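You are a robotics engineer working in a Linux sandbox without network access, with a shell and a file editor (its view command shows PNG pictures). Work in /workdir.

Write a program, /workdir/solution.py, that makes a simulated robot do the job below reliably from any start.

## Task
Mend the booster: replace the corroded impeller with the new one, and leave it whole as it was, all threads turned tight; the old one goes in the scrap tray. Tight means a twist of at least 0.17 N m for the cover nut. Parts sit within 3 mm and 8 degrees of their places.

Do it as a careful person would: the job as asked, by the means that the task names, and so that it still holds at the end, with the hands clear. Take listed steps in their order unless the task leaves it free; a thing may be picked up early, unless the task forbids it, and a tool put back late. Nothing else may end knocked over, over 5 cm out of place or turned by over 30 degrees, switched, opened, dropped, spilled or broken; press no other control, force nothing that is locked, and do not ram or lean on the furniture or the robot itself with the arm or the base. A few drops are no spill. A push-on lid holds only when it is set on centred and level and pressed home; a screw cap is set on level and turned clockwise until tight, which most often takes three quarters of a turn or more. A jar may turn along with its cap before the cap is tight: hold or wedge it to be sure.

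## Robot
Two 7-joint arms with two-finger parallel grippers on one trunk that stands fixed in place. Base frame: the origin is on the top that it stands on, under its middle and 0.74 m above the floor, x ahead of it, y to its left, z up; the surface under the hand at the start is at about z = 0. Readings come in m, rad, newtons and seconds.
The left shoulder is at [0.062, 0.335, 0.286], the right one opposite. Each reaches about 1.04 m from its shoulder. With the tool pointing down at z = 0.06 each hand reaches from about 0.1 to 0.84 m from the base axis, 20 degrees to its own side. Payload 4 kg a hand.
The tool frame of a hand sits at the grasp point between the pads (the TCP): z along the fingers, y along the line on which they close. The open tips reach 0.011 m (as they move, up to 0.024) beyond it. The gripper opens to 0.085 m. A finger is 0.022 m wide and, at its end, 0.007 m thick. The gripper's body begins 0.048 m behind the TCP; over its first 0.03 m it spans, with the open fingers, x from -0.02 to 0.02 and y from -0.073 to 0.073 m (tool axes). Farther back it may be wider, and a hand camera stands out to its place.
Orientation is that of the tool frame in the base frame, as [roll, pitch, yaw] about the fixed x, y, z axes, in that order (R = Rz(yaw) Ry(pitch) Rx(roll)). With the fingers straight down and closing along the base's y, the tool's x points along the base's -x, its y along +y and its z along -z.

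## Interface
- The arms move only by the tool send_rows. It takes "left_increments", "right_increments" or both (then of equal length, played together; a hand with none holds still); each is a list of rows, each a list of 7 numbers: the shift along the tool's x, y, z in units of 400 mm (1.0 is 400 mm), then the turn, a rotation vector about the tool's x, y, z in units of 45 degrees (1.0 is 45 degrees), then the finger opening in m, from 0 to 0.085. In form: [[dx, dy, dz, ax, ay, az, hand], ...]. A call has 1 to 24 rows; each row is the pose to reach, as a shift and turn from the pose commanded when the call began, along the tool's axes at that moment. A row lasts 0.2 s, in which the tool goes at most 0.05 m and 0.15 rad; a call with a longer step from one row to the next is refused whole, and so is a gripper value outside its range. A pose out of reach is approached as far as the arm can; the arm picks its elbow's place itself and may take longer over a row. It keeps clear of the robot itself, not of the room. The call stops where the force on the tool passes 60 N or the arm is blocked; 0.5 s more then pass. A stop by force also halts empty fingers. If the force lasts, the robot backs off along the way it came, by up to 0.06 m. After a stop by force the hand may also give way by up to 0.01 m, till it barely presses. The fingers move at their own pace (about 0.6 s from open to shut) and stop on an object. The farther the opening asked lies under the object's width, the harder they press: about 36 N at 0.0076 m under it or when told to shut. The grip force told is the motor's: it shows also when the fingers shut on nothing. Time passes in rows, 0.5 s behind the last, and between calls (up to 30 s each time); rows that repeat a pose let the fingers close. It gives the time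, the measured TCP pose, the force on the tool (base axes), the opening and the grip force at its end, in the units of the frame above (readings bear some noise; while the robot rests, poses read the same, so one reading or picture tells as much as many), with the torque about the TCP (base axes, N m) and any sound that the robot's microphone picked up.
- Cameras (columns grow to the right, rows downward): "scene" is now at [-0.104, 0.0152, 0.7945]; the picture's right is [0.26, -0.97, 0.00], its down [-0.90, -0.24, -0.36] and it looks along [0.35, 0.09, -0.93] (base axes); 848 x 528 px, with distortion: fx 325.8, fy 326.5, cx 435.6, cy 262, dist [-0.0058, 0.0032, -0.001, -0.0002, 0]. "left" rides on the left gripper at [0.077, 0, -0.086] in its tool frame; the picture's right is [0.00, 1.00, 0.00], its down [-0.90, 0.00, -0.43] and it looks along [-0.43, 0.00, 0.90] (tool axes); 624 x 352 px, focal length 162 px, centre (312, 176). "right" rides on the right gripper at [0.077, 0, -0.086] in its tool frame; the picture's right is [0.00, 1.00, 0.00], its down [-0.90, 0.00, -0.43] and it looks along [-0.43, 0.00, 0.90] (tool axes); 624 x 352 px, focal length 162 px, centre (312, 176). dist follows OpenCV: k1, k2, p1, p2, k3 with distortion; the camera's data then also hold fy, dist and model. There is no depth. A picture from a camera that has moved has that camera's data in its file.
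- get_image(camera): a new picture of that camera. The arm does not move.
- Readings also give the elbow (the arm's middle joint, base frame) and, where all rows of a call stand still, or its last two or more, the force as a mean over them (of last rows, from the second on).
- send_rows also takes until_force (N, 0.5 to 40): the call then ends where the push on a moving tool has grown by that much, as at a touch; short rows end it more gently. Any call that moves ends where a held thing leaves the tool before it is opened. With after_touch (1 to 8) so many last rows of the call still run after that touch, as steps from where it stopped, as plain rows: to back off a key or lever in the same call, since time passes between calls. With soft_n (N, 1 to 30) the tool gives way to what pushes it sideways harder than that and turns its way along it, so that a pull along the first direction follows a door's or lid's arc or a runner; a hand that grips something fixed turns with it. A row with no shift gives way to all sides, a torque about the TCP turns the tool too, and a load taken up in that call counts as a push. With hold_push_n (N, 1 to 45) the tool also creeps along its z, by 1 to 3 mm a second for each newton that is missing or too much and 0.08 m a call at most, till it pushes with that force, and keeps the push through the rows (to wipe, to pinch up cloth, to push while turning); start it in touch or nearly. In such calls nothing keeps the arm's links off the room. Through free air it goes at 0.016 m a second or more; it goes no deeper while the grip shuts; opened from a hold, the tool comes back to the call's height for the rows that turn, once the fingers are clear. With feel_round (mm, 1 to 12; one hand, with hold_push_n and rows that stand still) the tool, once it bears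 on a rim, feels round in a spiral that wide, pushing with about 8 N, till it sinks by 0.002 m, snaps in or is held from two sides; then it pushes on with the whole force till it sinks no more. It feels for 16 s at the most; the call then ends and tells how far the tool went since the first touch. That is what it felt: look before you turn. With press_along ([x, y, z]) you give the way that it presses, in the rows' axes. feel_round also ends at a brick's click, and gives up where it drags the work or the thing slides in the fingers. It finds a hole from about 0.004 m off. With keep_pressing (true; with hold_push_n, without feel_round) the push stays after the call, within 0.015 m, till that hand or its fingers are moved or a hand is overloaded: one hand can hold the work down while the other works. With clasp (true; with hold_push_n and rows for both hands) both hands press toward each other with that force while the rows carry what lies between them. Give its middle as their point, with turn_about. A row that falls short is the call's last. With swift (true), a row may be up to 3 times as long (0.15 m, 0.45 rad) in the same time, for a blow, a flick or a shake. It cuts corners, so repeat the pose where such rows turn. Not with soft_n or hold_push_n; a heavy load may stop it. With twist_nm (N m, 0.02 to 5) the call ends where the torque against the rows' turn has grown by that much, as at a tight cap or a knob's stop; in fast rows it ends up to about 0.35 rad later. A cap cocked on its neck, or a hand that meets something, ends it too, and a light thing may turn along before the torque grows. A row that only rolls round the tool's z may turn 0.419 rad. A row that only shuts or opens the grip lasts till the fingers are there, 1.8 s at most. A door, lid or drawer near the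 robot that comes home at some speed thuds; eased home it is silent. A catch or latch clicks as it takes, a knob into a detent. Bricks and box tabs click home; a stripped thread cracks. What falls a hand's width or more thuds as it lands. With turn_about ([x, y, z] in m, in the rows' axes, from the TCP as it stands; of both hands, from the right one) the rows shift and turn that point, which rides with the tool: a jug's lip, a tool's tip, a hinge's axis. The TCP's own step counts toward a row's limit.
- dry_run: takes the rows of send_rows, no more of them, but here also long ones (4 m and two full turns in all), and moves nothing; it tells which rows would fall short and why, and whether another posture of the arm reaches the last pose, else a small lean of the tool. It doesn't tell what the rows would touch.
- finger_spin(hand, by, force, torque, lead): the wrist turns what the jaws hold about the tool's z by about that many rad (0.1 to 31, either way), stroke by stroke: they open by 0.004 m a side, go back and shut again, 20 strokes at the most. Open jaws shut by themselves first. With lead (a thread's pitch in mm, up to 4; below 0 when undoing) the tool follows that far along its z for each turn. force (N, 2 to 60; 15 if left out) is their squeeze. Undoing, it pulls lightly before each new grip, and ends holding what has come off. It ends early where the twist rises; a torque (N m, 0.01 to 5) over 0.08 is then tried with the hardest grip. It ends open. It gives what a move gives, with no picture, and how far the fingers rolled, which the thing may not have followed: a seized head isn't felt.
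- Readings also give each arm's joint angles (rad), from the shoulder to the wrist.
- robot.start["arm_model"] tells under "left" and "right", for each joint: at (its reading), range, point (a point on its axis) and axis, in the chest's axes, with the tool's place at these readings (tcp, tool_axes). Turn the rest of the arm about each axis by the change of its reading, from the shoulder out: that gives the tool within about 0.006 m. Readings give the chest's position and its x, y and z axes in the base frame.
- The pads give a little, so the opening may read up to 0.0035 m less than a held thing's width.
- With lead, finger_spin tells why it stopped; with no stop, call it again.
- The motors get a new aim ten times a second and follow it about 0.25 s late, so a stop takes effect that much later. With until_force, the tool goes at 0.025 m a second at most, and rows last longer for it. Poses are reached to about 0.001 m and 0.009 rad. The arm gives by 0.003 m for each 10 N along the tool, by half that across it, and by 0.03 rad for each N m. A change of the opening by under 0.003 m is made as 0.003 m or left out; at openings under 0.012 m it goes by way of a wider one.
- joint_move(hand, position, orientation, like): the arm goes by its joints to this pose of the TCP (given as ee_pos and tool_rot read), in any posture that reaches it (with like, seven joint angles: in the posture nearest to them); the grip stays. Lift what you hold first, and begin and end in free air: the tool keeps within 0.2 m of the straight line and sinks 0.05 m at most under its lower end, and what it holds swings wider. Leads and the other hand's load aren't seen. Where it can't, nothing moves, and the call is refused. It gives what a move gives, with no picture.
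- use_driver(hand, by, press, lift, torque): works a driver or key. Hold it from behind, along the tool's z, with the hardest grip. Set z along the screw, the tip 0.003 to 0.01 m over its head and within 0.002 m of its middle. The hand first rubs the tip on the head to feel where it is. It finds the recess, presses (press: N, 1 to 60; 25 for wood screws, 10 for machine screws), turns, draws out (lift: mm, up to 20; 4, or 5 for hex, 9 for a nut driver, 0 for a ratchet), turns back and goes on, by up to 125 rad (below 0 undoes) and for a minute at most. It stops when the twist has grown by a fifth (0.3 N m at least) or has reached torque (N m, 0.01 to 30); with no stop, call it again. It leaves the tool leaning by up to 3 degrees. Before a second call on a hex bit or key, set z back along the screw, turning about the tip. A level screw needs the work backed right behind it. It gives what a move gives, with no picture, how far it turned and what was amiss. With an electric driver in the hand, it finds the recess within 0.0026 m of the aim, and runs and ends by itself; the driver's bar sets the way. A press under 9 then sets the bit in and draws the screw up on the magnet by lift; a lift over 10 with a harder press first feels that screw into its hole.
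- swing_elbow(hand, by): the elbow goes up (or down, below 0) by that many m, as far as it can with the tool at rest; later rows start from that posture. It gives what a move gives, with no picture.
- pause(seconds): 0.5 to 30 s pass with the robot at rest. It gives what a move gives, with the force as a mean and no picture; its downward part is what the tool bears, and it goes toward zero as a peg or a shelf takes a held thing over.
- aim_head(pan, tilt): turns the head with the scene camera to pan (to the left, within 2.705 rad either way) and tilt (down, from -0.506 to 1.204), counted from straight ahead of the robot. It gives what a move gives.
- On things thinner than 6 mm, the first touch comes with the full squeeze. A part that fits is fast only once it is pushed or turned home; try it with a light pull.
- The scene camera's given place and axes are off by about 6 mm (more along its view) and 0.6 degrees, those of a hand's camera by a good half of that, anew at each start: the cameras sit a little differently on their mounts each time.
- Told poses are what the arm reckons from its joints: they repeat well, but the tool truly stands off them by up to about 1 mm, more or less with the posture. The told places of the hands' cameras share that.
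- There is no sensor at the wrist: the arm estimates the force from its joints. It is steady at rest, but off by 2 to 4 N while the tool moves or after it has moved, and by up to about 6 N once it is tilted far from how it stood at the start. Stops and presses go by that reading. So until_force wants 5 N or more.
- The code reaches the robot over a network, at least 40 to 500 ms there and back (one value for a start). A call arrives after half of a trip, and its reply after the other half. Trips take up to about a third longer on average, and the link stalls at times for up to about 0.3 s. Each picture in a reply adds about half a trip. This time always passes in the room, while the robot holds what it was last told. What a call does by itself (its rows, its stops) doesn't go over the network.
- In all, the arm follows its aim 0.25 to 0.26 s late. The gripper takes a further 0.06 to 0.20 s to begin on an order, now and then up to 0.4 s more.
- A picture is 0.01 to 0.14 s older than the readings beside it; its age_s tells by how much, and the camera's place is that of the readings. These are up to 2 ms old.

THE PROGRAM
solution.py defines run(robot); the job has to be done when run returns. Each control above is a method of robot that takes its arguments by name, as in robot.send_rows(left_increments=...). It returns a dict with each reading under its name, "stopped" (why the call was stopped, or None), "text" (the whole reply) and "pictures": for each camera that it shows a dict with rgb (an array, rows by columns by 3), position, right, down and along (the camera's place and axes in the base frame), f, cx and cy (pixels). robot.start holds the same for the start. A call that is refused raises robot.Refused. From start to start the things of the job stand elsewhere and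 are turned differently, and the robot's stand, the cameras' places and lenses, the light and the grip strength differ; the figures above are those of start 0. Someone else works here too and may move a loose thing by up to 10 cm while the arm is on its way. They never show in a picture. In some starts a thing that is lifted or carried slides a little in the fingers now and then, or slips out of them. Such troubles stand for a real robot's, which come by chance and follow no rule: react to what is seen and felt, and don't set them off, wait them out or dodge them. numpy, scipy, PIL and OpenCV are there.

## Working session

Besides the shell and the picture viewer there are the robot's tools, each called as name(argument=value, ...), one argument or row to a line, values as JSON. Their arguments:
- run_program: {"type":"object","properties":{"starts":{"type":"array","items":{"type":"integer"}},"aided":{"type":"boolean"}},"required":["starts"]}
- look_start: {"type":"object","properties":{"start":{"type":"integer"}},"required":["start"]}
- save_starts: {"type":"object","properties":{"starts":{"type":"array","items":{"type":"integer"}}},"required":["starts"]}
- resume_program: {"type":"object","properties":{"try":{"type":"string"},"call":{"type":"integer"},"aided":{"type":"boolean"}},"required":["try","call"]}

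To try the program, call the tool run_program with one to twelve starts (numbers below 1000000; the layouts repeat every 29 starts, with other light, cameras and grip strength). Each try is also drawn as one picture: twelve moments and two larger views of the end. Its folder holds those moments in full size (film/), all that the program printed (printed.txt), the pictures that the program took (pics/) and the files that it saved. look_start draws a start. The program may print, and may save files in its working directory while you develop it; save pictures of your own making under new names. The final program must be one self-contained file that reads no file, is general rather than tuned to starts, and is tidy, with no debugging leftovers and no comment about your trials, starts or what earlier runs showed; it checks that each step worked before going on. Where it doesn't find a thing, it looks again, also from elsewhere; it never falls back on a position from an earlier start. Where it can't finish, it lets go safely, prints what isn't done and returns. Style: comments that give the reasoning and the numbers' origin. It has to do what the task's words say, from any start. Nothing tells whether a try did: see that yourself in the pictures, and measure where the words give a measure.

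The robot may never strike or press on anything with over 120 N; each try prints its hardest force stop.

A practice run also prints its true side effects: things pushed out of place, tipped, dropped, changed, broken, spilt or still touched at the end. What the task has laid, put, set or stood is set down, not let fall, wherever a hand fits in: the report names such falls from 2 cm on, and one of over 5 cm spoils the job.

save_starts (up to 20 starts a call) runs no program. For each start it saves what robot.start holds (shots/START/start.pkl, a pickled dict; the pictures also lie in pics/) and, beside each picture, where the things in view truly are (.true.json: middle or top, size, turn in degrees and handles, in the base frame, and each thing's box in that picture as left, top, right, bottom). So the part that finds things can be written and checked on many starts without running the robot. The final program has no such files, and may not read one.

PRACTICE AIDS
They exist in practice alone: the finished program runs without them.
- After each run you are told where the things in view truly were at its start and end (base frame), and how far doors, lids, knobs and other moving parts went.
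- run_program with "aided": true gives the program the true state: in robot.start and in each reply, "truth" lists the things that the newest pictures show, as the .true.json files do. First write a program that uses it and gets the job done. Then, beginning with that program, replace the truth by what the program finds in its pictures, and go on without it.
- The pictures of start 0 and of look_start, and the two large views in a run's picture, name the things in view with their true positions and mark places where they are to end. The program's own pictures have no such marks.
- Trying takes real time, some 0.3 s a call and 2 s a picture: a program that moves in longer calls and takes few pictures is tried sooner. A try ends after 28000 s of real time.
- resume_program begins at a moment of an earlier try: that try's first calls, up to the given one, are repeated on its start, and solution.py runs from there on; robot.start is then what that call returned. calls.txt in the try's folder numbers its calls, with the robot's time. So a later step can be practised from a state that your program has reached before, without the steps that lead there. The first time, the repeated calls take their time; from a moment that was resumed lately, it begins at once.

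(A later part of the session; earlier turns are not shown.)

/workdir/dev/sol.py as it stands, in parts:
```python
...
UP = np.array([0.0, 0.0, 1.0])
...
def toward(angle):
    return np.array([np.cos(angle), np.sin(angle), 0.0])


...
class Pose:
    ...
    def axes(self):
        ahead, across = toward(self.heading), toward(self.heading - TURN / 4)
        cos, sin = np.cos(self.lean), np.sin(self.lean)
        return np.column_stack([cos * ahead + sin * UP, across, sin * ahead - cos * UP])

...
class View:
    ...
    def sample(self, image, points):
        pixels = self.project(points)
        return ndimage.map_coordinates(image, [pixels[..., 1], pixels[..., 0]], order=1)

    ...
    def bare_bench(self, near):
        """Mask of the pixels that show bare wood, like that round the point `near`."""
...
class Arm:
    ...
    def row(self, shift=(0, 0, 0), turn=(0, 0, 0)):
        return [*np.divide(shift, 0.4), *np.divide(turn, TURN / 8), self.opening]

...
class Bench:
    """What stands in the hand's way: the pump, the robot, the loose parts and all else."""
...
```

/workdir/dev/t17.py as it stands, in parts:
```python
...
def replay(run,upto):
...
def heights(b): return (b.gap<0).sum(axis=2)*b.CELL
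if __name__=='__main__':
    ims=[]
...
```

run_program(
  starts=[58,59,60,61,62,63,64,65,66,67,68,69],
  aided=true,
)

```text
start 58: the program ran to its end; ended at 1139 s after 494 calls; force stops 0; side effects: none; picture: runs/024_start58/film.png
truly, at the start (base frame, m): new impeller middle [0.057, -0.104, 0.012], turned 173.0 degrees; pump cover middle [0.189, -0.08, 0.166], turned -90.0 degrees; cover nut middle [0.227, -0.127, 0.167], turned -90.0 degrees; cover nut middle [0.227, -0.033, 0.167], turned -90.0 degrees; cover nut middle [0.146, -0.08, 0.167], turned -90.0 degrees; booster scrap top [0.21, 0.12, 0.004], turned -90.0 degrees; leaflet middle [0.511, 0.07, 0.133], turned -99.0 degrees; thumb nut middle [0.289, -0.392, 0.008], turned -90.0 degrees; thumb nut middle [0.346, -0.392, 0.008], turned -90.0 degrees; thumb nut middle [0.232, -0.392, 0.008], turned -90.0 degrees
truly, at the end (base frame, m): new impeller middle [0.2, -0.08, 0.153], turned -180.0 degrees; pump cover middle [0.19, -0.08, 0.166], turned -91.0 degrees; cover nut middle [0.227, -0.127, 0.167], turned 57.0 degrees; cover nut middle [0.227, -0.033, 0.167], turned 94.0 degrees; cover nut middle [0.146, -0.08, 0.167], turned 129.0 degrees; corroded impeller middle [0.212, 0.125, 0.016], turned -108.0 degrees; booster scrap top [0.21, 0.12, 0.004], turned -90.0 degrees; white slat middle [0.365, -0.535, 0.033], turned -90.0 degrees; green slat middle [0.323, -0.535, 0.033], turned -90.0 degrees; thumb nut middle [0.346, -0.392, 0.008], turned -90.0 degrees; white slat middle [0.281, -0.535, 0.033], turned -90.0 degrees; thumb nut middle [0.289, -0.392, 0.008], turned -90.0 degrees; white slat middle [0.239, -0.535, 0.033], turned -90.0 degrees
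203 new impeller lies where the hand cannot get at it; The booster is mended.
clock 1138.7

start 59: the program ran to its end; ended at 960 s after 420 calls; force stops 0; side effects: none; picture: runs/024_start59/film.png
truly, at the start (base frame, m): new impeller middle [0.167, -0.202, 0.012], turned -44.0 degrees; pump cover middle [0.239, -0.08, 0.166], turned -90.0 degrees; cover nut middle [0.277, -0.127, 0.167], turned -90.0 degrees; cover nut middle [0.277, -0.033, 0.167], turned -90.0 degrees; cover nut middle [0.196, -0.08, 0.167], turned -90.0 degrees; booster scrap top [0.26, 0.12, 0.004], turned -90.0 degrees; thumb nut middle [0.339, -0.392, 0.008], turned -90.0 degrees; thumb nut middle [0.396, -0.392, 0.008], turned -90.0 degrees; thumb nut middle [0.282, -0.392, 0.008], turned -90.0 degrees; leaflet middle [0.524, 0.064, 0.133], turned -83.0 degrees; thumb nut middle [0.225, -0.392, 0.008], turned -90.0 degrees; green slat middle [0.373, -0.535, 0.033], turned -90.0 degrees; white slat middle [0.331, -0.535, 0.033], turned -90.0 degrees; white slat middle [0.415, -0.535, 0.033], turned -90.0 degrees; white slat middle [0.289, -0.535, 0.033], turned -90.0 degrees; green slat middle [0.247, -0.535, 0.033], turned -90.0 degrees
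truly, at the end (base frame, m): new impeller middle [0.25, -0.08, 0.153], turned -1.0 degrees; pump cover middle [0.24, -0.08, 0.166], turned -90.0 degrees; cover nut middle [0.277, -0.127, 0.167], turned 128.0 degrees; cover nut middle [0.277, -0.033, 0.167], turned 120.0 degrees; cover nut middle [0.196, -0.08, 0.167], turned 50.0 degrees; corroded impeller middle [0.259, 0.119, 0.016], turned -114.0 degrees; booster scrap top [0.26, 0.12, 0.004], turned -90.0 degrees; white slat middle [0.415, -0.535, 0.033], turned -90.0 degrees; green slat middle [0.373, -0.535, 0.033], turned -90.0 degrees; white slat middle [0.331, -0.535, 0.033], turned -90.0 degrees; thumb nut middle [0.396, -0.392, 0.008], turned -90.0 degrees; white slat middle [0.289, -0.535, 0.033], turned -90.0 degrees; thumb nut middle [0.339, -0.392, 0.008], turned -90.0 degrees; green slat middle [0.247, -0.535, 0.033], turned -90.0 degrees; thumb nut middle [0.282, -0.392, 0.008], turned -90.0 degrees; slat board middle [0.31, -0.535, 0.009], turned -90.0 degrees
The booster is mended.
clock 959.5

start 60: the program ran to its end; ended at 1113 s after 522 calls; force stops 0; side effects: none; picture: runs/024_start60/film.png
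truly, at the start (base frame, m): new impeller middle [0.309, -0.196, 0.012], turned -3.0 degrees; pump cover middle [0.239, -0.03, 0.166], turned -90.0 degrees; cover nut middle [0.277, -0.077, 0.167], turned -90.0 degrees; cover nut middle [0.277, 0.017, 0.167], turned -90.0 degrees; cover nut middle [0.196, -0.03, 0.167], turned -90.0 degrees; booster scrap top [0.26, 0.17, 0.004], turned -90.0 degrees; leaflet middle [0.485, 0.202, 0.133], turned -96.0 degrees; scrap tray middle [0.26, 0.17, 0.014], turned -90.0 degrees; thumb nut middle [0.396, -0.342, 0.008], turned -90.0 degrees; thumb nut middle [0.339, -0.342, 0.008], turned -90.0 degrees; thumb nut middle [0.282, -0.342, 0.008], turned -90.0 degrees; thumb nut middle [0.225, -0.342, 0.008], turned -90.0 degrees; white slat middle [0.415, -0.485, 0.033], turned -90.0 degrees; green slat middle [0.373, -0.485, 0.033], turned -90.0 degrees; white slat middle [0.331, -0.485, 0.033], turned -90.0 degrees; white slat middle [0.289, -0.485, 0.033], turned -90.0 degrees
truly, at the end (base frame, m): new impeller middle [0.25, -0.03, 0.153], turned 1.0 degrees; pump cover middle [0.239, -0.031, 0.166], turned -90.0 degrees; cover nut middle [0.277, -0.077, 0.167], turned 72.0 degrees; cover nut middle [0.277, 0.017, 0.167], turned 116.0 degrees; cover nut middle [0.196, -0.03, 0.167], turned 154.0 degrees; corroded impeller middle [0.261, 0.174, 0.016], turned -112.0 degrees; booster scrap top [0.26, 0.17, 0.004], turned -90.0 degrees; green slat middle [0.373, -0.485, 0.033], turned -90.0 degrees; white slat middle [0.415, -0.485, 0.033], turned -90.0 degrees; white slat middle [0.331, -0.485, 0.033], turned -90.0 degrees; white slat middle [0.289, -0.485, 0.033], turned -90.0 degrees; green slat middle [0.247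, -0.485, 0.033], turned -90.0 degrees; leaflet middle [0.485, 0.202, 0.133], turned -96.0 degrees; thumb nut middle [0.396, -0.342, 0.008], turned -90.0 degrees; slat board middle [0.31, -0.485, 0.009], turned -90.0 degrees; thumb nut middle [0.339, -0.342, 0.008], turned -90.0 degrees
257 first nut slipped out of the hand; The booster is mended.
clock 1112.7

start 61: the program ran to its end; ended at 920 s after 391 calls; force stops 0; side effects: none; picture: runs/024_start61/film.png
truly, at the start (base frame, m): new impeller middle [0.269, -0.274, 0.012], turned -157.0 degrees; pump cover middle [0.239, -0.03, 0.166], turned -90.0 degrees; cover nut middle [0.277, -0.077, 0.167], turned -90.0 degrees; cover nut middle [0.277, 0.017, 0.167], turned -90.0 degrees; cover nut middle [0.196, -0.03, 0.167], turned -90.0 degrees; booster scrap top [0.26, 0.17, 0.004], turned -90.0 degrees; thumb nut middle [0.396, -0.342, 0.008], turned -90.0 degrees; leaflet middle [0.489, 0.127, 0.133], turned -101.0 degrees; thumb nut middle [0.339, -0.342, 0.008], turned -90.0 degrees; thumb nut middle [0.282, -0.342, 0.008], turned -90.0 degrees; thumb nut middle [0.225, -0.342, 0.008], turned -90.0 degrees; white slat middle [0.415, -0.485, 0.033], turned -90.0 degrees; green slat middle [0.373, -0.485, 0.033], turned -90.0 degrees; white slat middle [0.331, -0.485, 0.033], turned -90.0 degrees; white slat middle [0.289, -0.485, 0.033], turned -90.0 degrees
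truly, at the end (base frame, m): new impeller middle [0.25, -0.03, 0.153], turned -179.0 degrees; pump cover middle [0.24, -0.03, 0.166], turned -90.0 degrees; cover nut middle [0.277, -0.077, 0.167], turned 39.0 degrees; cover nut middle [0.277, 0.017, 0.167], turned 123.0 degrees; cover nut middle [0.196, -0.03, 0.167], turned 138.0 degrees; corroded impeller middle [0.259, 0.171, 0.016], turned -112.0 degrees; booster scrap top [0.26, 0.17, 0.004], turned -90.0 degrees; green slat middle [0.373, -0.485, 0.033], turned -90.0 degrees; white slat middle [0.415, -0.485, 0.033], turned -90.0 degrees; white slat middle [0.331, -0.485, 0.033], turned -90.0 degrees; white slat middle [0.289, -0.485, 0.033], turned -90.0 degrees; green slat middle [0.247, -0.485, 0.033], turned -90.0 degrees; thumb nut middle [0.396, -0.342, 0.008], turned -90.0 degrees; slat board middle [0.31, -0.485, 0.009], turned -90.0 degrees; thumb nut middle [0.339, -0.342, 0.008], turned -90.0 degrees; white slat middle [0.205, -0.485, 0.033], turned -90.0 degrees
The booster is mended.
clock 919.9

start 62: the program ran to its end; ended at 1091 s after 429 calls; force stops 0; side effects: none; picture: runs/024_start62/film.png
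truly, at the start (base frame, m): new impeller middle [0.245, -0.198, 0.012], turned 1.0 degrees; pump cover middle [0.239, -0.03, 0.166], turned -90.0 degrees; cover nut middle [0.277, -0.077, 0.167], turned -90.0 degrees; cover nut middle [0.277, 0.017, 0.167], turned -90.0 degrees; cover nut middle [0.196, -0.03, 0.167], turned -90.0 degrees; booster scrap top [0.256, 0.113, 0.004], turned -175.0 degrees; leaflet middle [0.511, 0.146, 0.133], turned -77.0 degrees; thumb nut middle [0.396, -0.342, 0.008], turned -90.0 degrees; scrap tray middle [0.256, 0.113, 0.014], turned -175.0 degrees; thumb nut middle [0.339, -0.342, 0.008], turned -90.0 degrees; thumb nut middle [0.282, -0.342, 0.008], turned -90.0 degrees; thumb nut middle [0.225, -0.342, 0.008], turned -90.0 degrees; green slat middle [0.373, -0.485, 0.033], turned -90.0 degrees; white slat middle [0.415, -0.485, 0.033], turned -90.0 degrees; white slat middle [0.331, -0.485, 0.033], turned -90.0 degrees; white slat middle [0.289, -0.485, 0.033], turned -90.0 degrees
truly, at the end (base frame, m): new impeller middle [0.25, -0.03, 0.153], turned 90.0 degrees; pump cover middle [0.24, -0.029, 0.166], turned -90.0 degrees; cover nut middle [0.277, -0.077, 0.167], turned 124.0 degrees; cover nut middle [0.277, 0.017, 0.167], turned 113.0 degrees; cover nut middle [0.196, -0.03, 0.167], turned 93.0 degrees; corroded impeller middle [0.257, 0.111, 0.016], turned -114.0 degrees; booster scrap top [0.256, 0.113, 0.004], turned -175.0 degrees; green slat middle [0.373, -0.485, 0.033], turned -90.0 degrees; white slat middle [0.415, -0.485, 0.033], turned -90.0 degrees; white slat middle [0.331, -0.485, 0.033], turned -90.0 degrees; white slat middle [0.289, -0.485, 0.033], turned -90.0 degrees; green slat middle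 [0.247, -0.485, 0.033], turned -90.0 degrees; thumb nut middle [0.396, -0.342, 0.008], turned -90.0 degrees; slat board middle [0.31, -0.485, 0.009], turned -90.0 degrees; thumb nut middle [0.339, -0.342, 0.008], turned -90.0 degrees; white slat middle [0.205, -0.485, 0.033], turned -90.0 degrees
The booster is mended.
clock 1090.5

start 63: the program ran to its end; ended at 970 s after 384 calls; force stops 0; side effects: none; picture: runs/024_start63/film.png
truly, at the start (base frame, m): new impeller middle [0.11, -0.239, 0.012], turned 98.0 degrees; pump cover middle [0.139, -0.08, 0.166], turned -90.0 degrees; cover nut middle [0.177, -0.127, 0.167], turned -90.0 degrees; cover nut middle [0.177, -0.033, 0.167], turned -90.0 degrees; cover nut middle [0.096, -0.08, 0.167], turned -90.0 degrees; booster scrap top [0.16, 0.12, 0.004], turned -90.0 degrees; leaflet middle [0.434, 0.038, 0.133], turned -70.0 degrees; white slat middle [0.315, -0.535, 0.033], turned -90.0 degrees; green slat middle [0.273, -0.535, 0.033], turned -90.0 degrees; thumb nut middle [0.296, -0.392, 0.008], turned -90.0 degrees; white slat middle [0.231, -0.535, 0.033], turned -90.0 degrees; leaflet middle [0.676, -0.425, 0.133], turned 90.0 degrees; thumb nut middle [0.239, -0.392, 0.008], turned -90.0 degrees; white slat middle [0.189, -0.535, 0.033], turned -90.0 degrees; slat board middle [0.21, -0.535, 0.009], turned -90.0 degrees; thumb nut middle [0.182, -0.392, 0.008], turned -90.0 degrees
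truly, at the end (base frame, m): pump cover middle [0.139, -0.079, 0.166], turned -90.0 degrees; cover nut middle [0.177, -0.127, 0.167], turned 61.0 degrees; cover nut middle [0.177, -0.033, 0.167], turned 127.0 degrees; cover nut middle [0.096, -0.08, 0.167], turned 120.0 degrees; corroded impeller middle [0.161, 0.122, 0.016], turned -102.0 degrees; booster scrap top [0.16, 0.12, 0.004], turned -90.0 degrees; white slat middle [0.315, -0.535, 0.033], turned -90.0 degrees; green slat middle [0.273, -0.535, 0.033], turned -90.0 degrees; thumb nut middle [0.296, -0.392, 0.008], turned -90.0 degrees; white slat middle [0.231, -0.535, 0.033], turned -90.0 degrees; thumb nut middle [0.239, -0.392, 0.008], turned -90.0 degrees
The booster is mended.
clock 970.1

start 64: the program ran to its end; ended at 1221 s after 536 calls; force stops 0; side effects: booster head leaflet is still touched; picture: runs/024_start64/film.png
truly, at the start (base frame, m): new impeller middle [0.003, -0.126, 0.012], turned 123.0 degrees; pump cover middle [0.189, -0.08, 0.166], turned -90.0 degrees; cover nut middle [0.227, -0.127, 0.167], turned -90.0 degrees; cover nut middle [0.227, -0.033, 0.167], turned -90.0 degrees; cover nut middle [0.146, -0.08, 0.167], turned -90.0 degrees; booster scrap top [0.21, 0.12, 0.004], turned -90.0 degrees; leaflet middle [0.396, 0.036, 0.133], turned -94.0 degrees
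truly, at the end (base frame, m): new impeller middle [0.2, -0.08, 0.153], turned 180.0 degrees; pump cover middle [0.189, -0.079, 0.166], turned -91.0 degrees; cover nut middle [0.227, -0.127, 0.167], turned 155.0 degrees; cover nut middle [0.227, -0.033, 0.167], turned 4.0 degrees; cover nut middle [0.146, -0.08, 0.167], turned 52.0 degrees; corroded impeller middle [0.211, 0.121, 0.016], turned -108.0 degrees; booster scrap top [0.21, 0.12, 0.004], turned -90.0 degrees; white slat middle [0.365, -0.535, 0.033], turned -90.0 degrees; leaflet middle [0.241, 0.197, 0.123], turned -84.0 degrees; green slat middle [0.323, -0.535, 0.033], turned -90.0 degrees; thumb nut middle [0.346, -0.392, 0.008], turned -90.0 degrees; white slat middle [0.281, -0.535, 0.033], turned -90.0 degrees; thumb nut middle [0.289, -0.392, 0.008], turned -90.0 degrees; white slat middle [0.239, -0.535, 0.033], turned -90.0 degrees; thumb nut middle [0.232, -0.392, 0.008], turned -90.0 degrees
226 new impeller lies where the hand cannot get at it; The booster is mended.
clock 1221.1

start 65: the program ran to its end; ended at 1337 s after 670 calls; force stops 0; side effects: none; picture: runs/024_start65/film.png
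truly, at the start (base frame, m): new impeller middle [0.298, -0.209, 0.012], turned 95.0 degrees; pump cover middle [0.239, -0.03, 0.166], turned -90.0 degrees; cover nut middle [0.277, -0.077, 0.167], turned -90.0 degrees; cover nut middle [0.277, 0.017, 0.167], turned -90.0 degrees; cover nut middle [0.196, -0.03, 0.167], turned -90.0 degrees; booster scrap top [0.274, 0.115, 0.004], turned 3.0 degrees; leaflet middle [0.482, 0.28, 0.133], turned -86.0 degrees; thumb nut middle [0.396, -0.342, 0.008], turned -90.0 degrees; scrap tray middle [0.274, 0.115, 0.014], turned 3.0 degrees; thumb nut middle [0.339, -0.342, 0.008], turned -90.0 degrees; thumb nut middle [0.282, -0.342, 0.008], turned -90.0 degrees; thumb nut middle [0.225, -0.342, 0.008], turned -90.0 degrees
truly, at the end (base frame, m): new impeller middle [0.25, -0.03, 0.153], turned 89.0 degrees; pump cover middle [0.256, -0.039, 0.166], turned 30.0 degrees; cover nut middle [0.277, -0.077, 0.167], turned 106.0 degrees; cover nut middle [0.277, 0.017, 0.167], turned 124.0 degrees; cover nut middle [0.196, -0.03, 0.167], turned 167.0 degrees; corroded impeller middle [0.276, 0.114, 0.016], turned -116.0 degrees; booster scrap top [0.274, 0.115, 0.004], turned 3.0 degrees; leaflet middle [0.482, 0.28, 0.133], turned -86.0 degrees; green slat middle [0.373, -0.485, 0.033], turned -90.0 degrees; white slat middle [0.415, -0.485, 0.033], turned -90.0 degrees; white slat middle [0.331, -0.485, 0.033], turned -90.0 degrees; white slat middle [0.289, -0.485, 0.033], turned -90.0 degrees; green slat middle [0.247, -0.485, 0.033], turned -90.0 degrees; thumb nut middle [0.396, -0.342, 0.008], turned -90.0 degrees; slat board middle [0.31, -0.485, 0.009], turned -90.0 degrees; thumb nut middle [0.339, -0.342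, 0.008], turned -90.0 degrees
81 first nut slipped out of the hand; 270 cover slid in the fingers; 318 cover slipped out of the hand; 406 cover is not between the fingers; 467 first nut slipped out of the hand; The booster is mended.
clock 1337.2

start 66: the program ran to its end; ended at 1069 s after 410 calls; force stops 0; side effects: none; picture: runs/024_start66/film.png
truly, at the start (base frame, m): new impeller middle [0.09, -0.181, 0.012], turned 21.0 degrees; pump cover middle [0.239, -0.13, 0.166], turned -90.0 degrees; cover nut middle [0.277, -0.177, 0.167], turned -90.0 degrees; cover nut middle [0.277, -0.083, 0.167], turned -90.0 degrees; cover nut middle [0.196, -0.13, 0.167], turned -90.0 degrees; booster scrap top [0.26, 0.07, 0.004], turned -90.0 degrees; leaflet middle [0.562, 0.075, 0.133], turned -91.0 degrees; thumb nut middle [0.339, -0.442, 0.008], turned -90.0 degrees; thumb nut middle [0.396, -0.442, 0.008], turned -90.0 degrees; thumb nut middle [0.282, -0.442, 0.008], turned -90.0 degrees; white slat middle [0.331, -0.585, 0.033], turned -90.0 degrees
truly, at the end (base frame, m): new impeller middle [0.25, -0.13, 0.153], turned -88.0 degrees; pump cover middle [0.24, -0.13, 0.166], turned -90.0 degrees; cover nut middle [0.277, -0.177, 0.167], turned 82.0 degrees; cover nut middle [0.277, -0.083, 0.167], turned 99.0 degrees; cover nut middle [0.196, -0.13, 0.167], turned -169.0 degrees; corroded impeller middle [0.261, 0.068, 0.016], turned -117.0 degrees; booster scrap top [0.26, 0.07, 0.004], turned -90.0 degrees; thumb nut middle [0.396, -0.442, 0.008], turned -90.0 degrees; thumb nut middle [0.339, -0.442, 0.008], turned -90.0 degrees; green slat middle [0.373, -0.585, 0.033], turned -90.0 degrees; white slat middle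 [0.415, -0.585, 0.033], turned -90.0 degrees; white slat middle [0.331, -0.585, 0.033], turned -90.0 degrees; thumb nut middle [0.282, -0.442, 0.008], turned -90.0 degrees; white slat middle [0.289, -0.585, 0.033], turned -90.0 degrees; green slat middle [0.247, -0.585, 0.033], turned -90.0 degrees; thumb nut middle [0.225, -0.442, 0.008], turned -90.0 degrees
The booster is mended.
clock 1068.8

start 67: the program ran to its end; ended at 1038 s after 453 calls; force stops 0; side effects: none; picture: runs/024_start67/film.png
truly, at the start (base frame, m): new impeller middle [0.472, -0.195, 0.012], turned -130.0 degrees; pump cover middle [0.239, -0.13, 0.166], turned -90.0 degrees; cover nut middle [0.277, -0.177, 0.167], turned -90.0 degrees; cover nut middle [0.277, -0.083, 0.167], turned -90.0 degrees; cover nut middle [0.196, -0.13, 0.167], turned -90.0 degrees; booster scrap top [0.26, 0.07, 0.004], turned -90.0 degrees; white slat middle [0.415, -0.585, 0.033], turned -90.0 degrees; thumb nut middle [0.396, -0.442, 0.008], turned -90.0 degrees; green slat middle [0.373, -0.585, 0.033], turned -90.0 degrees; thumb nut middle [0.339, -0.442, 0.008], turned -90.0 degrees; white slat middle [0.331, -0.585, 0.033], turned -90.0 degrees; white slat middle [0.289, -0.585, 0.033], turned -90.0 degrees; thumb nut middle [0.282, -0.442, 0.008], turned -90.0 degrees; leaflet middle [0.493, 0.124, 0.133], turned -89.0 degrees; slat board middle [0.31, -0.585, 0.009], turned -90.0 degrees; green slat middle [0.247, -0.585, 0.033], turned -90.0 degrees
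truly, at the end (base frame, m): new impeller middle [0.25, -0.13, 0.153], turned -90.0 degrees; pump cover middle [0.24, -0.129, 0.166], turned -90.0 degrees; cover nut middle [0.277, -0.177, 0.167], turned 130.0 degrees; cover nut middle [0.277, -0.083, 0.167], turned 132.0 degrees; cover nut middle [0.196, -0.13, 0.167], turned 132.0 degrees; corroded impeller middle [0.262, 0.071, 0.016], turned -116.0 degrees; booster scrap top [0.26, 0.07, 0.004], turned -90.0 degrees; thumb nut middle [0.396, -0.442, 0.008], turned -90.0 degrees; thumb nut middle [0.339, -0.442, 0.008], turned -90.0 degrees; green slat middle [0.373, -0.585, 0.033], turned -90.0 degrees; white slat middle [0.415, -0.585, 0.033], turned -90.0 degrees; white slat middle [0.331, -0.585, 0.033], turned -90.0 degrees; thumb nut middle [0.282, -0.442, 0.008], turned -90.0 degrees; white slat middle [0.289, -0.585, 0.033], turned -90.0 degrees; green slat middle [0.247, -0.585, 0.033], turned -90.0 degrees; thumb nut middle [0.225, -0.442, 0.008], turned -90.0 degrees
75 first nut slipped out of the hand; 244 new impeller slid in the fingers; The booster is mended.
clock 1038.3

start 68: the program ran to its end; ended at 1077 s after 493 calls; force stops 0; side effects: none; picture: runs/024_start68/film.png
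truly, at the start (base frame, m): new impeller middle [0.432, -0.153, 0.012], turned 108.0 degrees; pump cover middle [0.239, -0.03, 0.166], turned -90.0 degrees; cover nut middle [0.277, -0.077, 0.167], turned -90.0 degrees; cover nut middle [0.277, 0.017, 0.167], turned -90.0 degrees; cover nut middle [0.196, -0.03, 0.167], turned -90.0 degrees; booster scrap top [0.26, 0.17, 0.004], turned -90.0 degrees; leaflet middle [0.464, 0.202, 0.133], turned -100.0 degrees
truly, at the end (base frame, m): new impeller middle [0.25, -0.03, 0.153], turned -179.0 degrees; pump cover middle [0.256, -0.039, 0.166], turned 30.0 degrees; cover nut middle [0.277, -0.077, 0.167], turned 85.0 degrees; cover nut middle [0.277, 0.017, 0.167], turned 102.0 degrees; cover nut middle [0.196, -0.03, 0.167], turned 71.0 degrees; corroded impeller middle [0.26, 0.169, 0.016], turned -111.0 degrees; booster scrap top [0.26, 0.17, 0.004], turned -90.0 degrees; green slat middle [0.373, -0.485, 0.033], turned -90.0 degrees; white slat middle [0.415, -0.485, 0.033], turned -90.0 degrees; white slat middle [0.331, -0.485, 0.033], turned -90.0 degrees; white slat middle [0.289, -0.485, 0.033], turned -90.0 degrees; leaflet middle [0.464, 0.202, 0.133], turned -100.0 degrees; green slat middle [0.247, -0.485, 0.033], turned -90.0 degrees; thumb nut middle [0.396, -0.342, 0.008], turned -90.0 degrees; slat board middle [0.31, -0.485, 0.009], turned -90.0 degrees; thumb nut middle [0.339, -0.342, 0.008], turned -90.0 degrees
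246 cover slid in the fingers; The booster is mended.
clock 1077.1

start 69: the program ran to its end; ended at 1120 s after 424 calls; force stops 0; side effects: none; picture: runs/024_start69/film.png
truly, at the start (base frame, m): new impeller middle [0.391, -0.173, 0.012], turned -16.0 degrees; pump cover middle [0.239, -0.03, 0.166], turned -90.0 degrees; cover nut middle [0.277, -0.077, 0.167], turned -90.0 degrees; cover nut middle [0.277, 0.017, 0.167], turned -90.0 degrees; cover nut middle [0.196, -0.03, 0.167], turned -90.0 degrees; booster scrap top [0.26, 0.17, 0.004], turned -90.0 degrees; leaflet middle [0.442, 0.221, 0.133], turned -88.0 degrees; scrap tray middle [0.26, 0.17, 0.014], turned -90.0 degrees
truly, at the end (base frame, m): new impeller middle [0.25, -0.03, 0.153], turned 0.0 degrees; pump cover middle [0.24, -0.031, 0.166], turned -90.0 degrees; cover nut middle [0.277, -0.077, 0.167], turned 125.0 degrees; cover nut middle [0.277, 0.017, 0.167], turned 71.0 degrees; cover nut middle [0.196, -0.03, 0.167], turned 28.0 degrees; corroded impeller middle [0.26, 0.171, 0.016], turned -111.0 degrees; booster scrap top [0.26, 0.17, 0.004], turned -90.0 degrees; green slat middle [0.373, -0.485, 0.033], turned -90.0 degrees; white slat middle [0.415, -0.485, 0.033], turned -90.0 degrees; white slat middle [0.331, -0.485, 0.033], turned -90.0 degrees; leaflet middle [0.442, 0.221, 0.133], turned -88.0 degrees; white slat middle [0.289, -0.485, 0.033], turned -90.0 degrees; green slat middle [0.247, -0.485, 0.033], turned -90.0 degrees; thumb nut middle [0.396, -0.342, 0.008], turned -90.0 degrees; slat board middle [0.31, -0.485, 0.009], turned -90.0 degrees; thumb nut middle [0.339, -0.342, 0.008], turned -90.0 degrees
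244 first nut does not stand where it was seen; The booster is mended.
clock 1119.5
```

```bash
cd /workdir/dev && python3 - <<'E'
import pickle
last=None
for n,T in pickle.load(open('/workdir/runs/024_start64/truths.pkl','rb')):
    L=[(t['centre'],t['yaw'],t.get('tilt')) for t in (T or []) if t['name']=='leaflet' and t['centre'][1]>-0.2 and t['centre'][0]<0.6]
    if L and L!=last: print(n,L);last=L
E
grep " go l" ../runs/024_start64/log.txt | sed 's/Tz.*q7/q7/' | cut -c1-170 | tail -32
```

```text
9 [([0.396, 0.036, 0.133], -94.0, 0)]
385 [([0.244, 0.18, 0.146], -84.0, 61)]
406 [([0.241, 0.193, 0.13], -82.0, 73)]
459 [([0.241, 0.194, 0.127], -83.0, 74)]
495 [([0.241, 0.196, 0.123], -84.0, 77)]
   1    4.9   go l 21 [0.4431 0.3538 0.4259] h-0.628 F [0.4, -0.1, 0.2] q7 0.731 el 0.7009  Q [0.1, 0.16, 0.21, 1.3, -0.04, 1.68, 0.73]
   2    7.1   go l 7 [0.3933 0.4343 0.4258] h0.293 F [-0.7, 0.7, 0.6] q7 0.051 el 0.7049  Q [0.01, 0.08, 0.36, 1.4, -0.03, 1.67, 0.05]
   3    9.1   go l 0 [0.392  0.4345 0.4255] h0.291 F [-0.7, 1.0, 0.2] q7 0.026 el 0.7052 {'jm': 1} Q [-0.23, 0.08, 0.09, 1.39, -0.01, 1.67, 0.03]
 269  603.6   go l 1 [0.392  0.4345 0.4255] h0.290 F [-1.0, 0.5, 1.0] q7 0.028 el 0.7052  Q [-0.23, 0.08, 0.09, 1.39, -0.01, 1.67, 0.03]
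 271  609.0   go l 21 [ 0.1026 -0.1262  0.4252] h-1.480 F [-0.1, 0.0, 0.8] q7 -0.188 el 0.671  Q [1.13, 0.42, -0.63, 1.01, 0.26, 1.77, -0.19]
 272  610.3   go l 3 [ 0.1034 -0.1266  0.3411] h-1.487 F [-1.5, -0.8, 0.6] q7 -0.194 el 0.671  Q [1.08, 0.42, -0.63, 1.29, 0.24, 1.5, -0.19]
 276  615.3   go l 9 [0.0986 0.0929 0.3393] h-1.415 F [-0.9, -0.2, 1.6] q7 0.173 el 0.6991  Q [0.74, -0.18, -0.53, 1.89, -0.09, 1.41, 0.17]
 280  621.2   go l 14 [ 0.401  -0.0793  0.3404] h-0.881 F [-1.6, -0.2, 0.9] q7 -0.126 el 0.64  Q [0.69, 0.58, -0.38, 1.0, 0.2, 1.6, -0.13]
 284  628.1    go l 18 [ 0.069  -0.1286  0.1712] h-0.096 F [-1.9, -0.1, 0.9] q7 -1.309 el 0.6432  Q [1.18, 0.56, -0.32, 1.63, -0.09, 1.03, -1.31]
 288  632.6    go l 9 [ 0.0623 -0.1528  0.1707] h-0.489 F [-1.5, -1.6, 0.6] q7 -1.063 el 0.6161  Q [1.2, 0.68, -0.4, 1.44, 0.03, 1.19, -1.06]
 292  638.7    go l 17 [ 0.0011 -0.143   0.112 ] h-1.885 F [-1.6, -0.5, 0.0] q7 -0.223 el 0.6081  Q [1.3, 0.71, -0.62, 1.67, 0.49, 0.93, -0.22]
 296  645.8    go l 21 [ 0.0128 -0.1274  0.2326] h2.492 F [-0.4, 0.6, 1.1] q7 1.651 el 0.565  Q [0.93, 0.86, -1.26, 1.4, 0.56, 1.46, 1.65]
 297  647.3    go l 3 [ 0.0126 -0.1256  0.1131] h2.498 F [-0.3, -1.3, 0.7] q7 1.585 el 0.516  Q [0.95, 1.0, -1.15, 1.57, 0.7, 1.22, 1.58]
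 301  656.9  go l 21 [ 0.0047 -0.1259  0.2339] h-1.724 F [-0.5, -0.7, 1.0] q7 -0.255 el 0.655  Q [1.25, 0.51, -0.67, 1.54, 0.33, 1.2, -0.26]
 302  658.8  go l 6 [ 0.0042 -0.1257  0.0962] h-1.606 F [-2.1, -0.9, 1.6] q7 -0.503 el 0.614  Q [1.33, 0.68, -0.55, 1.75, 0.47, 0.84, -0.5]
 303  659.8   go l 1 [ 0.0047 -0.126   0.096 ] h-1.597 F [-1.6, -0.8, 0.1] q7 -0.496 el 0.6129  Q [1.32, 0.69, -0.56, 1.74, 0.46, 0.84, -0.5]
 304  660.7   go l 1 [ 0.0048 -0.1245  0.0973] h-1.595 F [-2.2, -1.2, -0.1] q7 -0.508 el 0.6149  Q [1.33, 0.68, -0.55, 1.76, 0.47, 0.83, -0.51]
 305  661.7   go l 1 [ 0.0044 -0.1251  0.0955] h-1.606 F [-3.0, -1.3, 0.8] q7 -0.497 el 0.6129  Q [1.33, 0.69, -0.55, 1.75, 0.47, 0.84, -0.5]
 306  665.5   go l 15 [ 0.0038 -0.1249  0.0367] h-1.604 F [-1.7, 0.6, 1.0] q7 -0.555 el 0.5849 {'until_force': 10} Q [1.38, 0.79, -0.48, 1.79, 0.53, 0.7, -0.56]
 307  666.8   go l 1 [ 0.0037 -0.1251  0.0371] h-1.604 F [-2.3, 0.7, 1.1] q7 -0.553 el 0.5849  Q [1.38, 0.79, -0.48, 1.79, 0.53, 0.7, -0.55]
 309  672.3    go l 21 [ 0.128  -0.1474  0.3755] h-1.366 F [-2.9, 0.1, -1.1] q7 -0.26 el 0.6619  Q [1.09, 0.47, -0.61, 1.11, 0.26, 1.63, -0.26]
 310  677.2    go l 21 [0.5287 0.0339 0.378 ] h-0.574 F [-1.2, -0.5, -1.6] q7 -0.087 el 0.613  Q [0.45, 0.68, -0.33, 0.68, 0.21, 1.84, -0.09]
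 311  680.6    go l 13 [ 0.5801 -0.0002  0.0748] h-0.574 F [-0.9, -0.2, -1.6] q7 -0.15 el 0.5161  Q [0.44, 1.0, -0.3, 1.05, 0.27, 1.17, -0.15]
 312  683.9    go l 13 [0.581  0.0002 0.0369] h-0.574 F [-1.2, -1.2, 1.1] q7 -0.155 el 0.4989 {'until_force': 6} stopped in row 12 (left hand): the force on the tool chan
 313  685.2    go l 1 [0.5805 0.0004 0.0368] h-0.574 F [-1.2, -0.9, 1.4] q7 -0.155 el 0.4989  Q [0.44, 1.04, -0.29, 1.08, 0.28, 1.1, -0.16]
 314  686.5    go l 3 [ 0.5805 -0.      0.0971] h-0.574 F [-2.0, -0.7, 0.1] q7 -0.14 el 0.526  Q [0.44, 0.97, -0.3, 1.03, 0.26, 1.22, -0.14]
 315  691.6   go l 21 [0.3908 0.435  0.4263] h0.296 F [-2.2, -0.4, -0.8] q7 0.012 el 0.7051  Q [-0.35, 0.08, -0.04, 1.39, 0.0, 1.67, 0.01]
 316  692.7   go l 0 [0.3924 0.4346 0.426 ] h0.295 F [-2.7, -0.4, -0.7] q7 0.007 el 0.7049 {'jm': 1} Q [-0.35, 0.09, -0.05, 1.39, 0.01, 1.67, 0.01]
```

View /workdir/runs/024_start64/film.png

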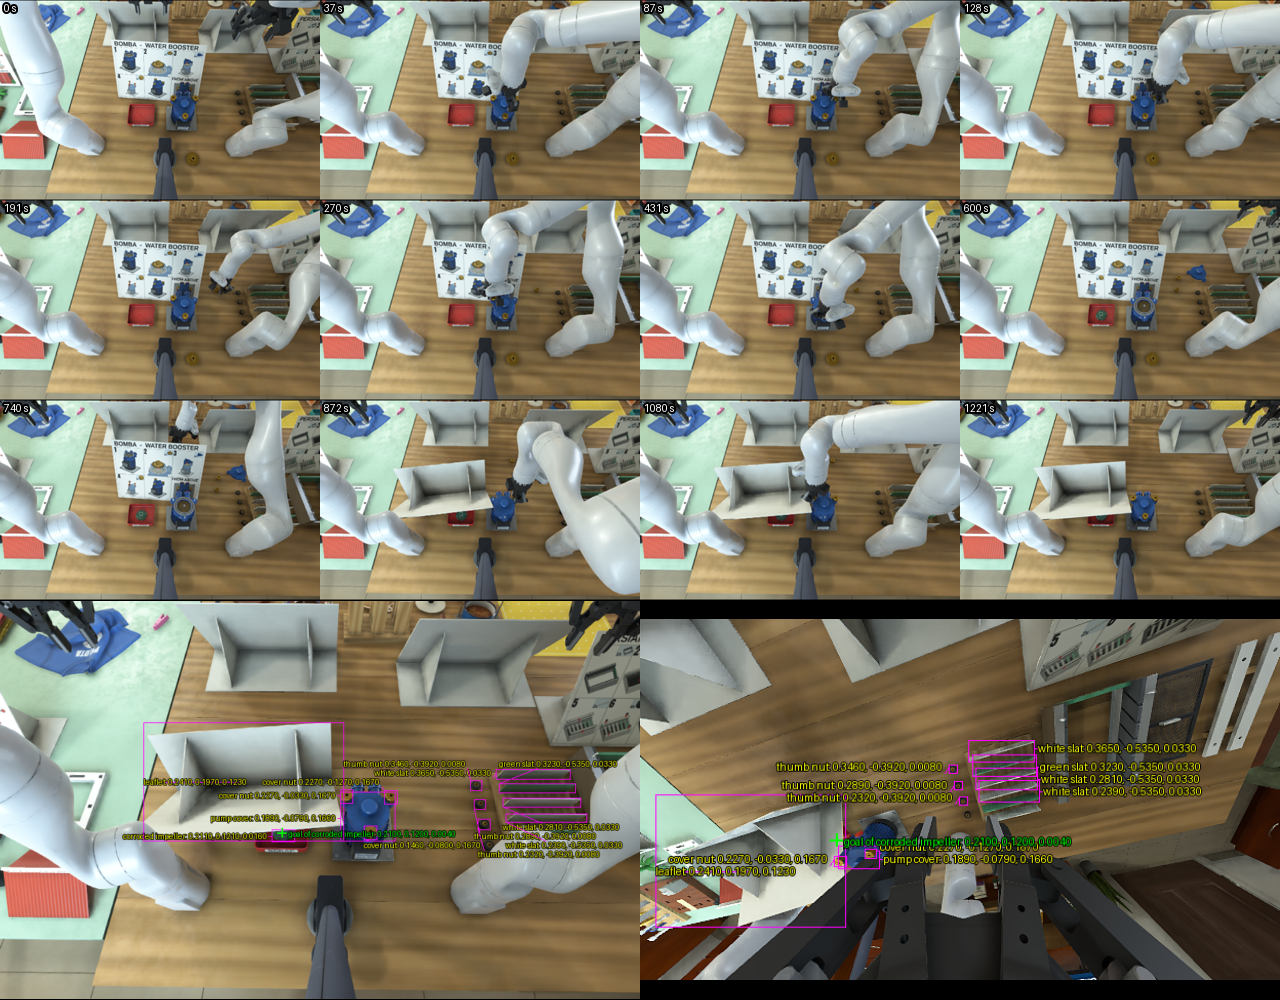

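```bash
cd /workdir && awk '$1>=345 && $1<=386' runs/024_start64/log.txt | grep -v "> \|< " | sed 's/Tz.*q7/q7/' | cut -c1-175; python3 - <<'E'
import pickle
for n,T in pickle.load(open('/workdir/runs/024_start64/truths.pkl','rb')):
    if 340<n<390: print(n,[t['centre'] for t in T if t['name']=='leaflet'],end='; ')
E
cd dev; python3 t17.py 024_start64:350
```

```text
 345  738.7    go r 19 [ 0.5816 -0.0447  0.1039] h-1.532 F [0.1, -0.7, 0.6] q7 -1.646 el 0.577  Q [0.46, 0.8, 0.15, 1.36, -0.43, 0.95, -1.65]
 347  738.7    pic right
 347  738.7    fit_lie 4 (<new impeller [ 0.5809 -0.0004  0.0115] -9.4 axis [-0. -0.  1.]>,1.074) base 0.0000 TRUE d=[-0.1 -0.4 -0.5] yaw 180.0 tilt 0 2.5s
 350  748.6   go r 21 [ 0.5818 -0.0146  0.2442] h0.410 F [0.4, 0.2, 0.7] q7 -0.178 el 0.5831  Q [0.49, 0.79, -0.13, 0.88, 0.09, 1.48, -0.18]
 351  751.8   go r 12 [ 0.5807 -0.0003  0.0951] h1.305 F [-0.3, 0.0, 0.6] q7 0.571 el 0.535  Q [0.42, 0.94, -0.31, 1.1, 0.28, 1.14, 0.57]
 353  751.8   pic right
 354  754.5    go r 1 [0.5814 0.0006 0.0951] h1.314 F [-0.7, -0.3, -1.0] q7 0.585 el 0.5321  Q [0.42, 0.95, -0.32, 1.08, 0.28, 1.15, 0.58]
 355  755.5    go r 1 [0.5814 0.0005 0.0948] h1.305 F [-0.2, -0.2, 0.3] q7 0.576 el 0.5353  Q [0.42, 0.94, -0.32, 1.1, 0.28, 1.13, 0.58]
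 356  756.5    go r 1 [ 0.5799 -0.0007  0.0947] h1.306 F [0.6, 1.5, -0.6] q7 0.571 el 0.5351  Q [0.42, 0.94, -0.31, 1.1, 0.28, 1.13, 0.57]
 357  760.2    go r 15 [ 0.5801 -0.0004  0.0354] h1.314 F [0.2, 0.5, 2.5] q7 0.564 el 0.5089 {'until_force': 10} Q [0.43, 1.02, -0.3, 1.15, 0.3, 1.02, 0.56]
 358  761.4    go r 1 [ 0.58   -0.0008  0.0359] h1.314 F [1.2, 0.6, 1.2] q7 0.564 el 0.5089  Q [0.43, 1.02, -0.3, 1.15, 0.3, 1.02, 0.56]
 360  761.4   pic right
 361  768.3  go r 21 [ 0.4097 -0.0095  0.3673] h1.314 F [-0.2, 0.7, -1.2] q7 0.449 el 0.671  Q [0.51, 0.42, -0.39, 1.16, 0.16, 1.59, 0.45]
 362  772.7  go r 18 [ 0.1998 -0.0799  0.2279] h1.312 F [-0.6, -0.1, -1.3] q7 0.216 el 0.7061  Q [0.57, 0.07, -0.5, 2.08, 0.04, 1.0, 0.22]
 364  772.7    pic right
 365  775.5  go r 2 [ 0.1995 -0.0806  0.1983] h1.312 F [-0.8, -0.1, -0.9] q7 0.162 el 0.7039  Q [0.6, 0.13, -0.51, 2.13, 0.08, 0.9, 0.16]
 366  776.5  go r 1 [ 0.2008 -0.0821  0.1982] h1.302 F [-0.1, 0.0, -0.9] q7 0.173 el 0.704  Q [0.58, 0.12, -0.5, 2.14, 0.07, 0.89, 0.17]
 367  777.5  go r 1 [ 0.1997 -0.0807  0.1986] h1.312 F [0.0, -0.6, -1.5] q7 0.162 el 0.704  Q [0.6, 0.13, -0.51, 2.13, 0.08, 0.9, 0.16]
 368  779.8  go r 7 [ 0.2    -0.0803  0.1771] h1.319 F [-0.5, 0.5, -1.8] q7 0.117 el 0.701 {'until_force': 8} stopped in row 7 (right hand): the force on the tool changed by a
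 369  781.0  go r 1 [ 0.1999 -0.0804  0.177 ] h1.319 F [-0.5, 0.4, 0.1] q7 0.119 el 0.701  Q [0.62, 0.17, -0.5, 2.18, 0.12, 0.82, 0.12]
 370  782.5  go r 3 [ 0.1994 -0.0805  0.237 ] h1.319 F [-0.2, -0.4, -0.3] q7 0.215 el 0.7061  Q [0.57, 0.05, -0.51, 2.06, 0.04, 1.04, 0.22]
 372  787.3   go r 19 [ 0.4789 -0.4221  0.1017] h0.480 F [-0.7, -0.4, 0.4] q7 0.7 el 0.644  Q [-0.22, 0.55, 0.0, 1.85, 0.0, 0.75, 0.7]
 374  787.3   pic right
 375  790.0    go r 1 [ 0.4788 -0.4209  0.1015] h0.480 F [-1.5, -0.8, 0.7] q7 0.7 el 0.645  Q [-0.22, 0.55, 0.0, 1.86, -0.0, 0.73, 0.7]
 376  791.0    go r 1 [ 0.4799 -0.4209  0.1018] h0.480 F [-0.8, -0.9, 0.8] q7 0.7 el 0.645  Q [-0.22, 0.55, 0.0, 1.86, -0.0, 0.73, 0.7]
 377  791.9    go r 1 [ 0.479  -0.4204  0.1011] h0.471 F [0.6, 0.7, -0.1] q7 0.681 el 0.646  Q [-0.2, 0.55, 0.01, 1.87, 0.0, 0.73, 0.68]
 378  795.7    go r 15 [ 0.4787 -0.4199  0.0433] h0.471 F [-0.5, -0.9, 0.6] q7 0.677 el 0.618 {'until_force': 10} Q [-0.2, 0.66, 0.01, 1.91, 0.0, 0.57, 0.68]
 379  797.5    go r 1 [ 0.4791 -0.4201  0.0437] h0.471 F [0.0, 0.9, 2.0] q7 0.677 el 0.618  Q [-0.21, 0.66, 0.01, 1.91, 0.0, 0.57, 0.68]
 381  797.5   pic right
 382  804.3  go r 21 [ 0.4057 -0.2082  0.2839] h1.182 F [-0.4, -2.3, -3.6] q7 0.794 el 0.7001  Q [0.09, 0.18, -0.28, 1.74, 0.05, 1.22, 0.79]
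 383  808.4  go r 16 [ 0.2005 -0.0797  0.2436] h2.089 F [-0.7, 0.2, -3.2] q7 0.997 el 0.7058  Q [0.44, 0.06, -0.64, 2.03, 0.04, 1.06, 1.0]
 385  808.4    pic right
 386  811.4  go r 2 [ 0.2006 -0.0793  0.2148] h2.094 F [-1.3, -0.7, -3.0] q7 0.939 el 0.705  Q [0.47, 0.11, -0.64, 2.1, 0.09, 0.96, 0.94]
343 [[0.396, 0.036, 0.133], [0.781, 0.195, 0.133]]; 347 [[0.396, 0.036, 0.133], [0.781, 0.195, 0.133], [0.726, -0.425, 0.133]]; 353 [[0.396, 0.036, 0.133], [0.781, 0.195, 0.133]]; 360 [[0.396, 0.036, 0.133], [0.781, 0.195, 0.133]]; 364 [[0.396, 0.036, 0.133]]; 374 [[0.726, -0.425, 0.133]]; 381 [[0.726, -0.425, 0.133]]; 385 [[0.244, 0.18, 0.146]]; 024_start64 19
```

View /workdir/v/a.png

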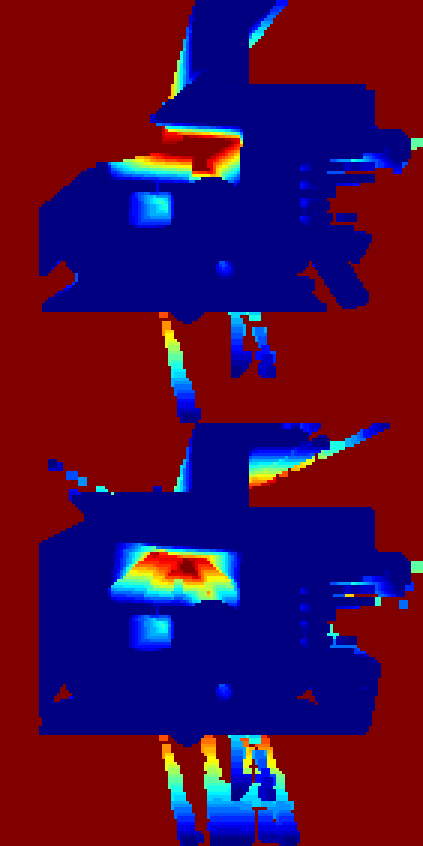

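```bash
cd /workdir/dev && cat > t20.py <<'E'
from t17 import *
def plate(run):
    for n,T in pickle.load(open('/workdir/runs/%s/truths.pkl'%run,'rb')):
        for t in T:
            if t['name']=='leaflet' and t['centre'][0]<0.6 and t['centre'][1]>-0.2: return t
def hmap(V,axis,mode):
    b=Bench(axis,0.0,[],[]);vox=b.cells[:,:,None]+(np.arange(30)[:,None]+.5)*.01*UP
    E=np.zeros(vox.shape[:3],bool)
    for v in V:
        m=v.bare_bench(axis)
        if mode&1:
            d=ndimage.distance_transform_edt(m>0.5)
            E|=v.sample(d,vox)*((vox-v.position)@v.axes[:,2])/v.focal[0]>0.004
        else: E|=v.sample(m,vox)>0.9
    S=np.cumprod(~E,axis=2).astype(bool)
    if mode&2:
        seeds=S&~S[...,-1:];seeds[...,:8]=False
        S=S|ndimage.binary_dilation(seeds,np.ones((3,3,3)),7,mask=~E)
    h=(S*np.arange(1,31)).max(axis=2)
    return b,ndimage.grey_closing(h,3)*0.01
if __name__=='__main__':
  rows=[]
  for run,upto in [a.split(':') for a in sys.argv[1:]]:
    axis,V=replay(run,int(upto));t=plate(run);print(run,len(V),t['centre'],t['size'],t['yaw']);row=[]
    for VV,mode in (([v for c,v in V if c=='survey'],0),([v for c,v in V if c=='survey'],3),([v for c,v in V],0),([v for c,v in V],2),([v for c,v in V],3)):
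        b,h=hmap(VV,axis,mode);im=cv2.applyColorMap(cv2.resize((h[::-1,::-1][10:110,25:110]/0.3*255).astype(np.uint8),None,fx=3,fy=3,interpolation=0),cv2.COLORMAP_JET)
        a=np.radians(t['yaw']);P=[np.array(t['centre'])+sx*t['size'][0]/2*toward(a)+sy*t['size'][1]/2*toward(a+np.pi/2) for sx,sy in((1,1),(1,-1),(-1,-1),(-1,1))]
        px=[((140.5-(p[1]-b.cells[0,0,1])/.01-25)*3,(140.5-(p[0]-b.cells[0,0,0])/.01-10)*3) for p in P]
        cv2.polylines(im,[np.array(px,np.int32)],True,(255,255,255),1);row.append(im)
    rows.append(np.hstack(row))
  cv2.imwrite('/workdir/v/a.png',np.vstack(rows))
E
python3 t20.py 024_start64:350 021_start2:270 023_start6:440
```

```text
024_start64 19 [0.396, 0.036, 0.133] [0.42, 0.193, 0.265] -94.0
021_start2 29 [0.485, 0.202, 0.133] [0.42, 0.193, 0.265] -96.0
023_start6 40 [0.396, 0.036, 0.133] [0.42, 0.193, 0.265] -94.0
```

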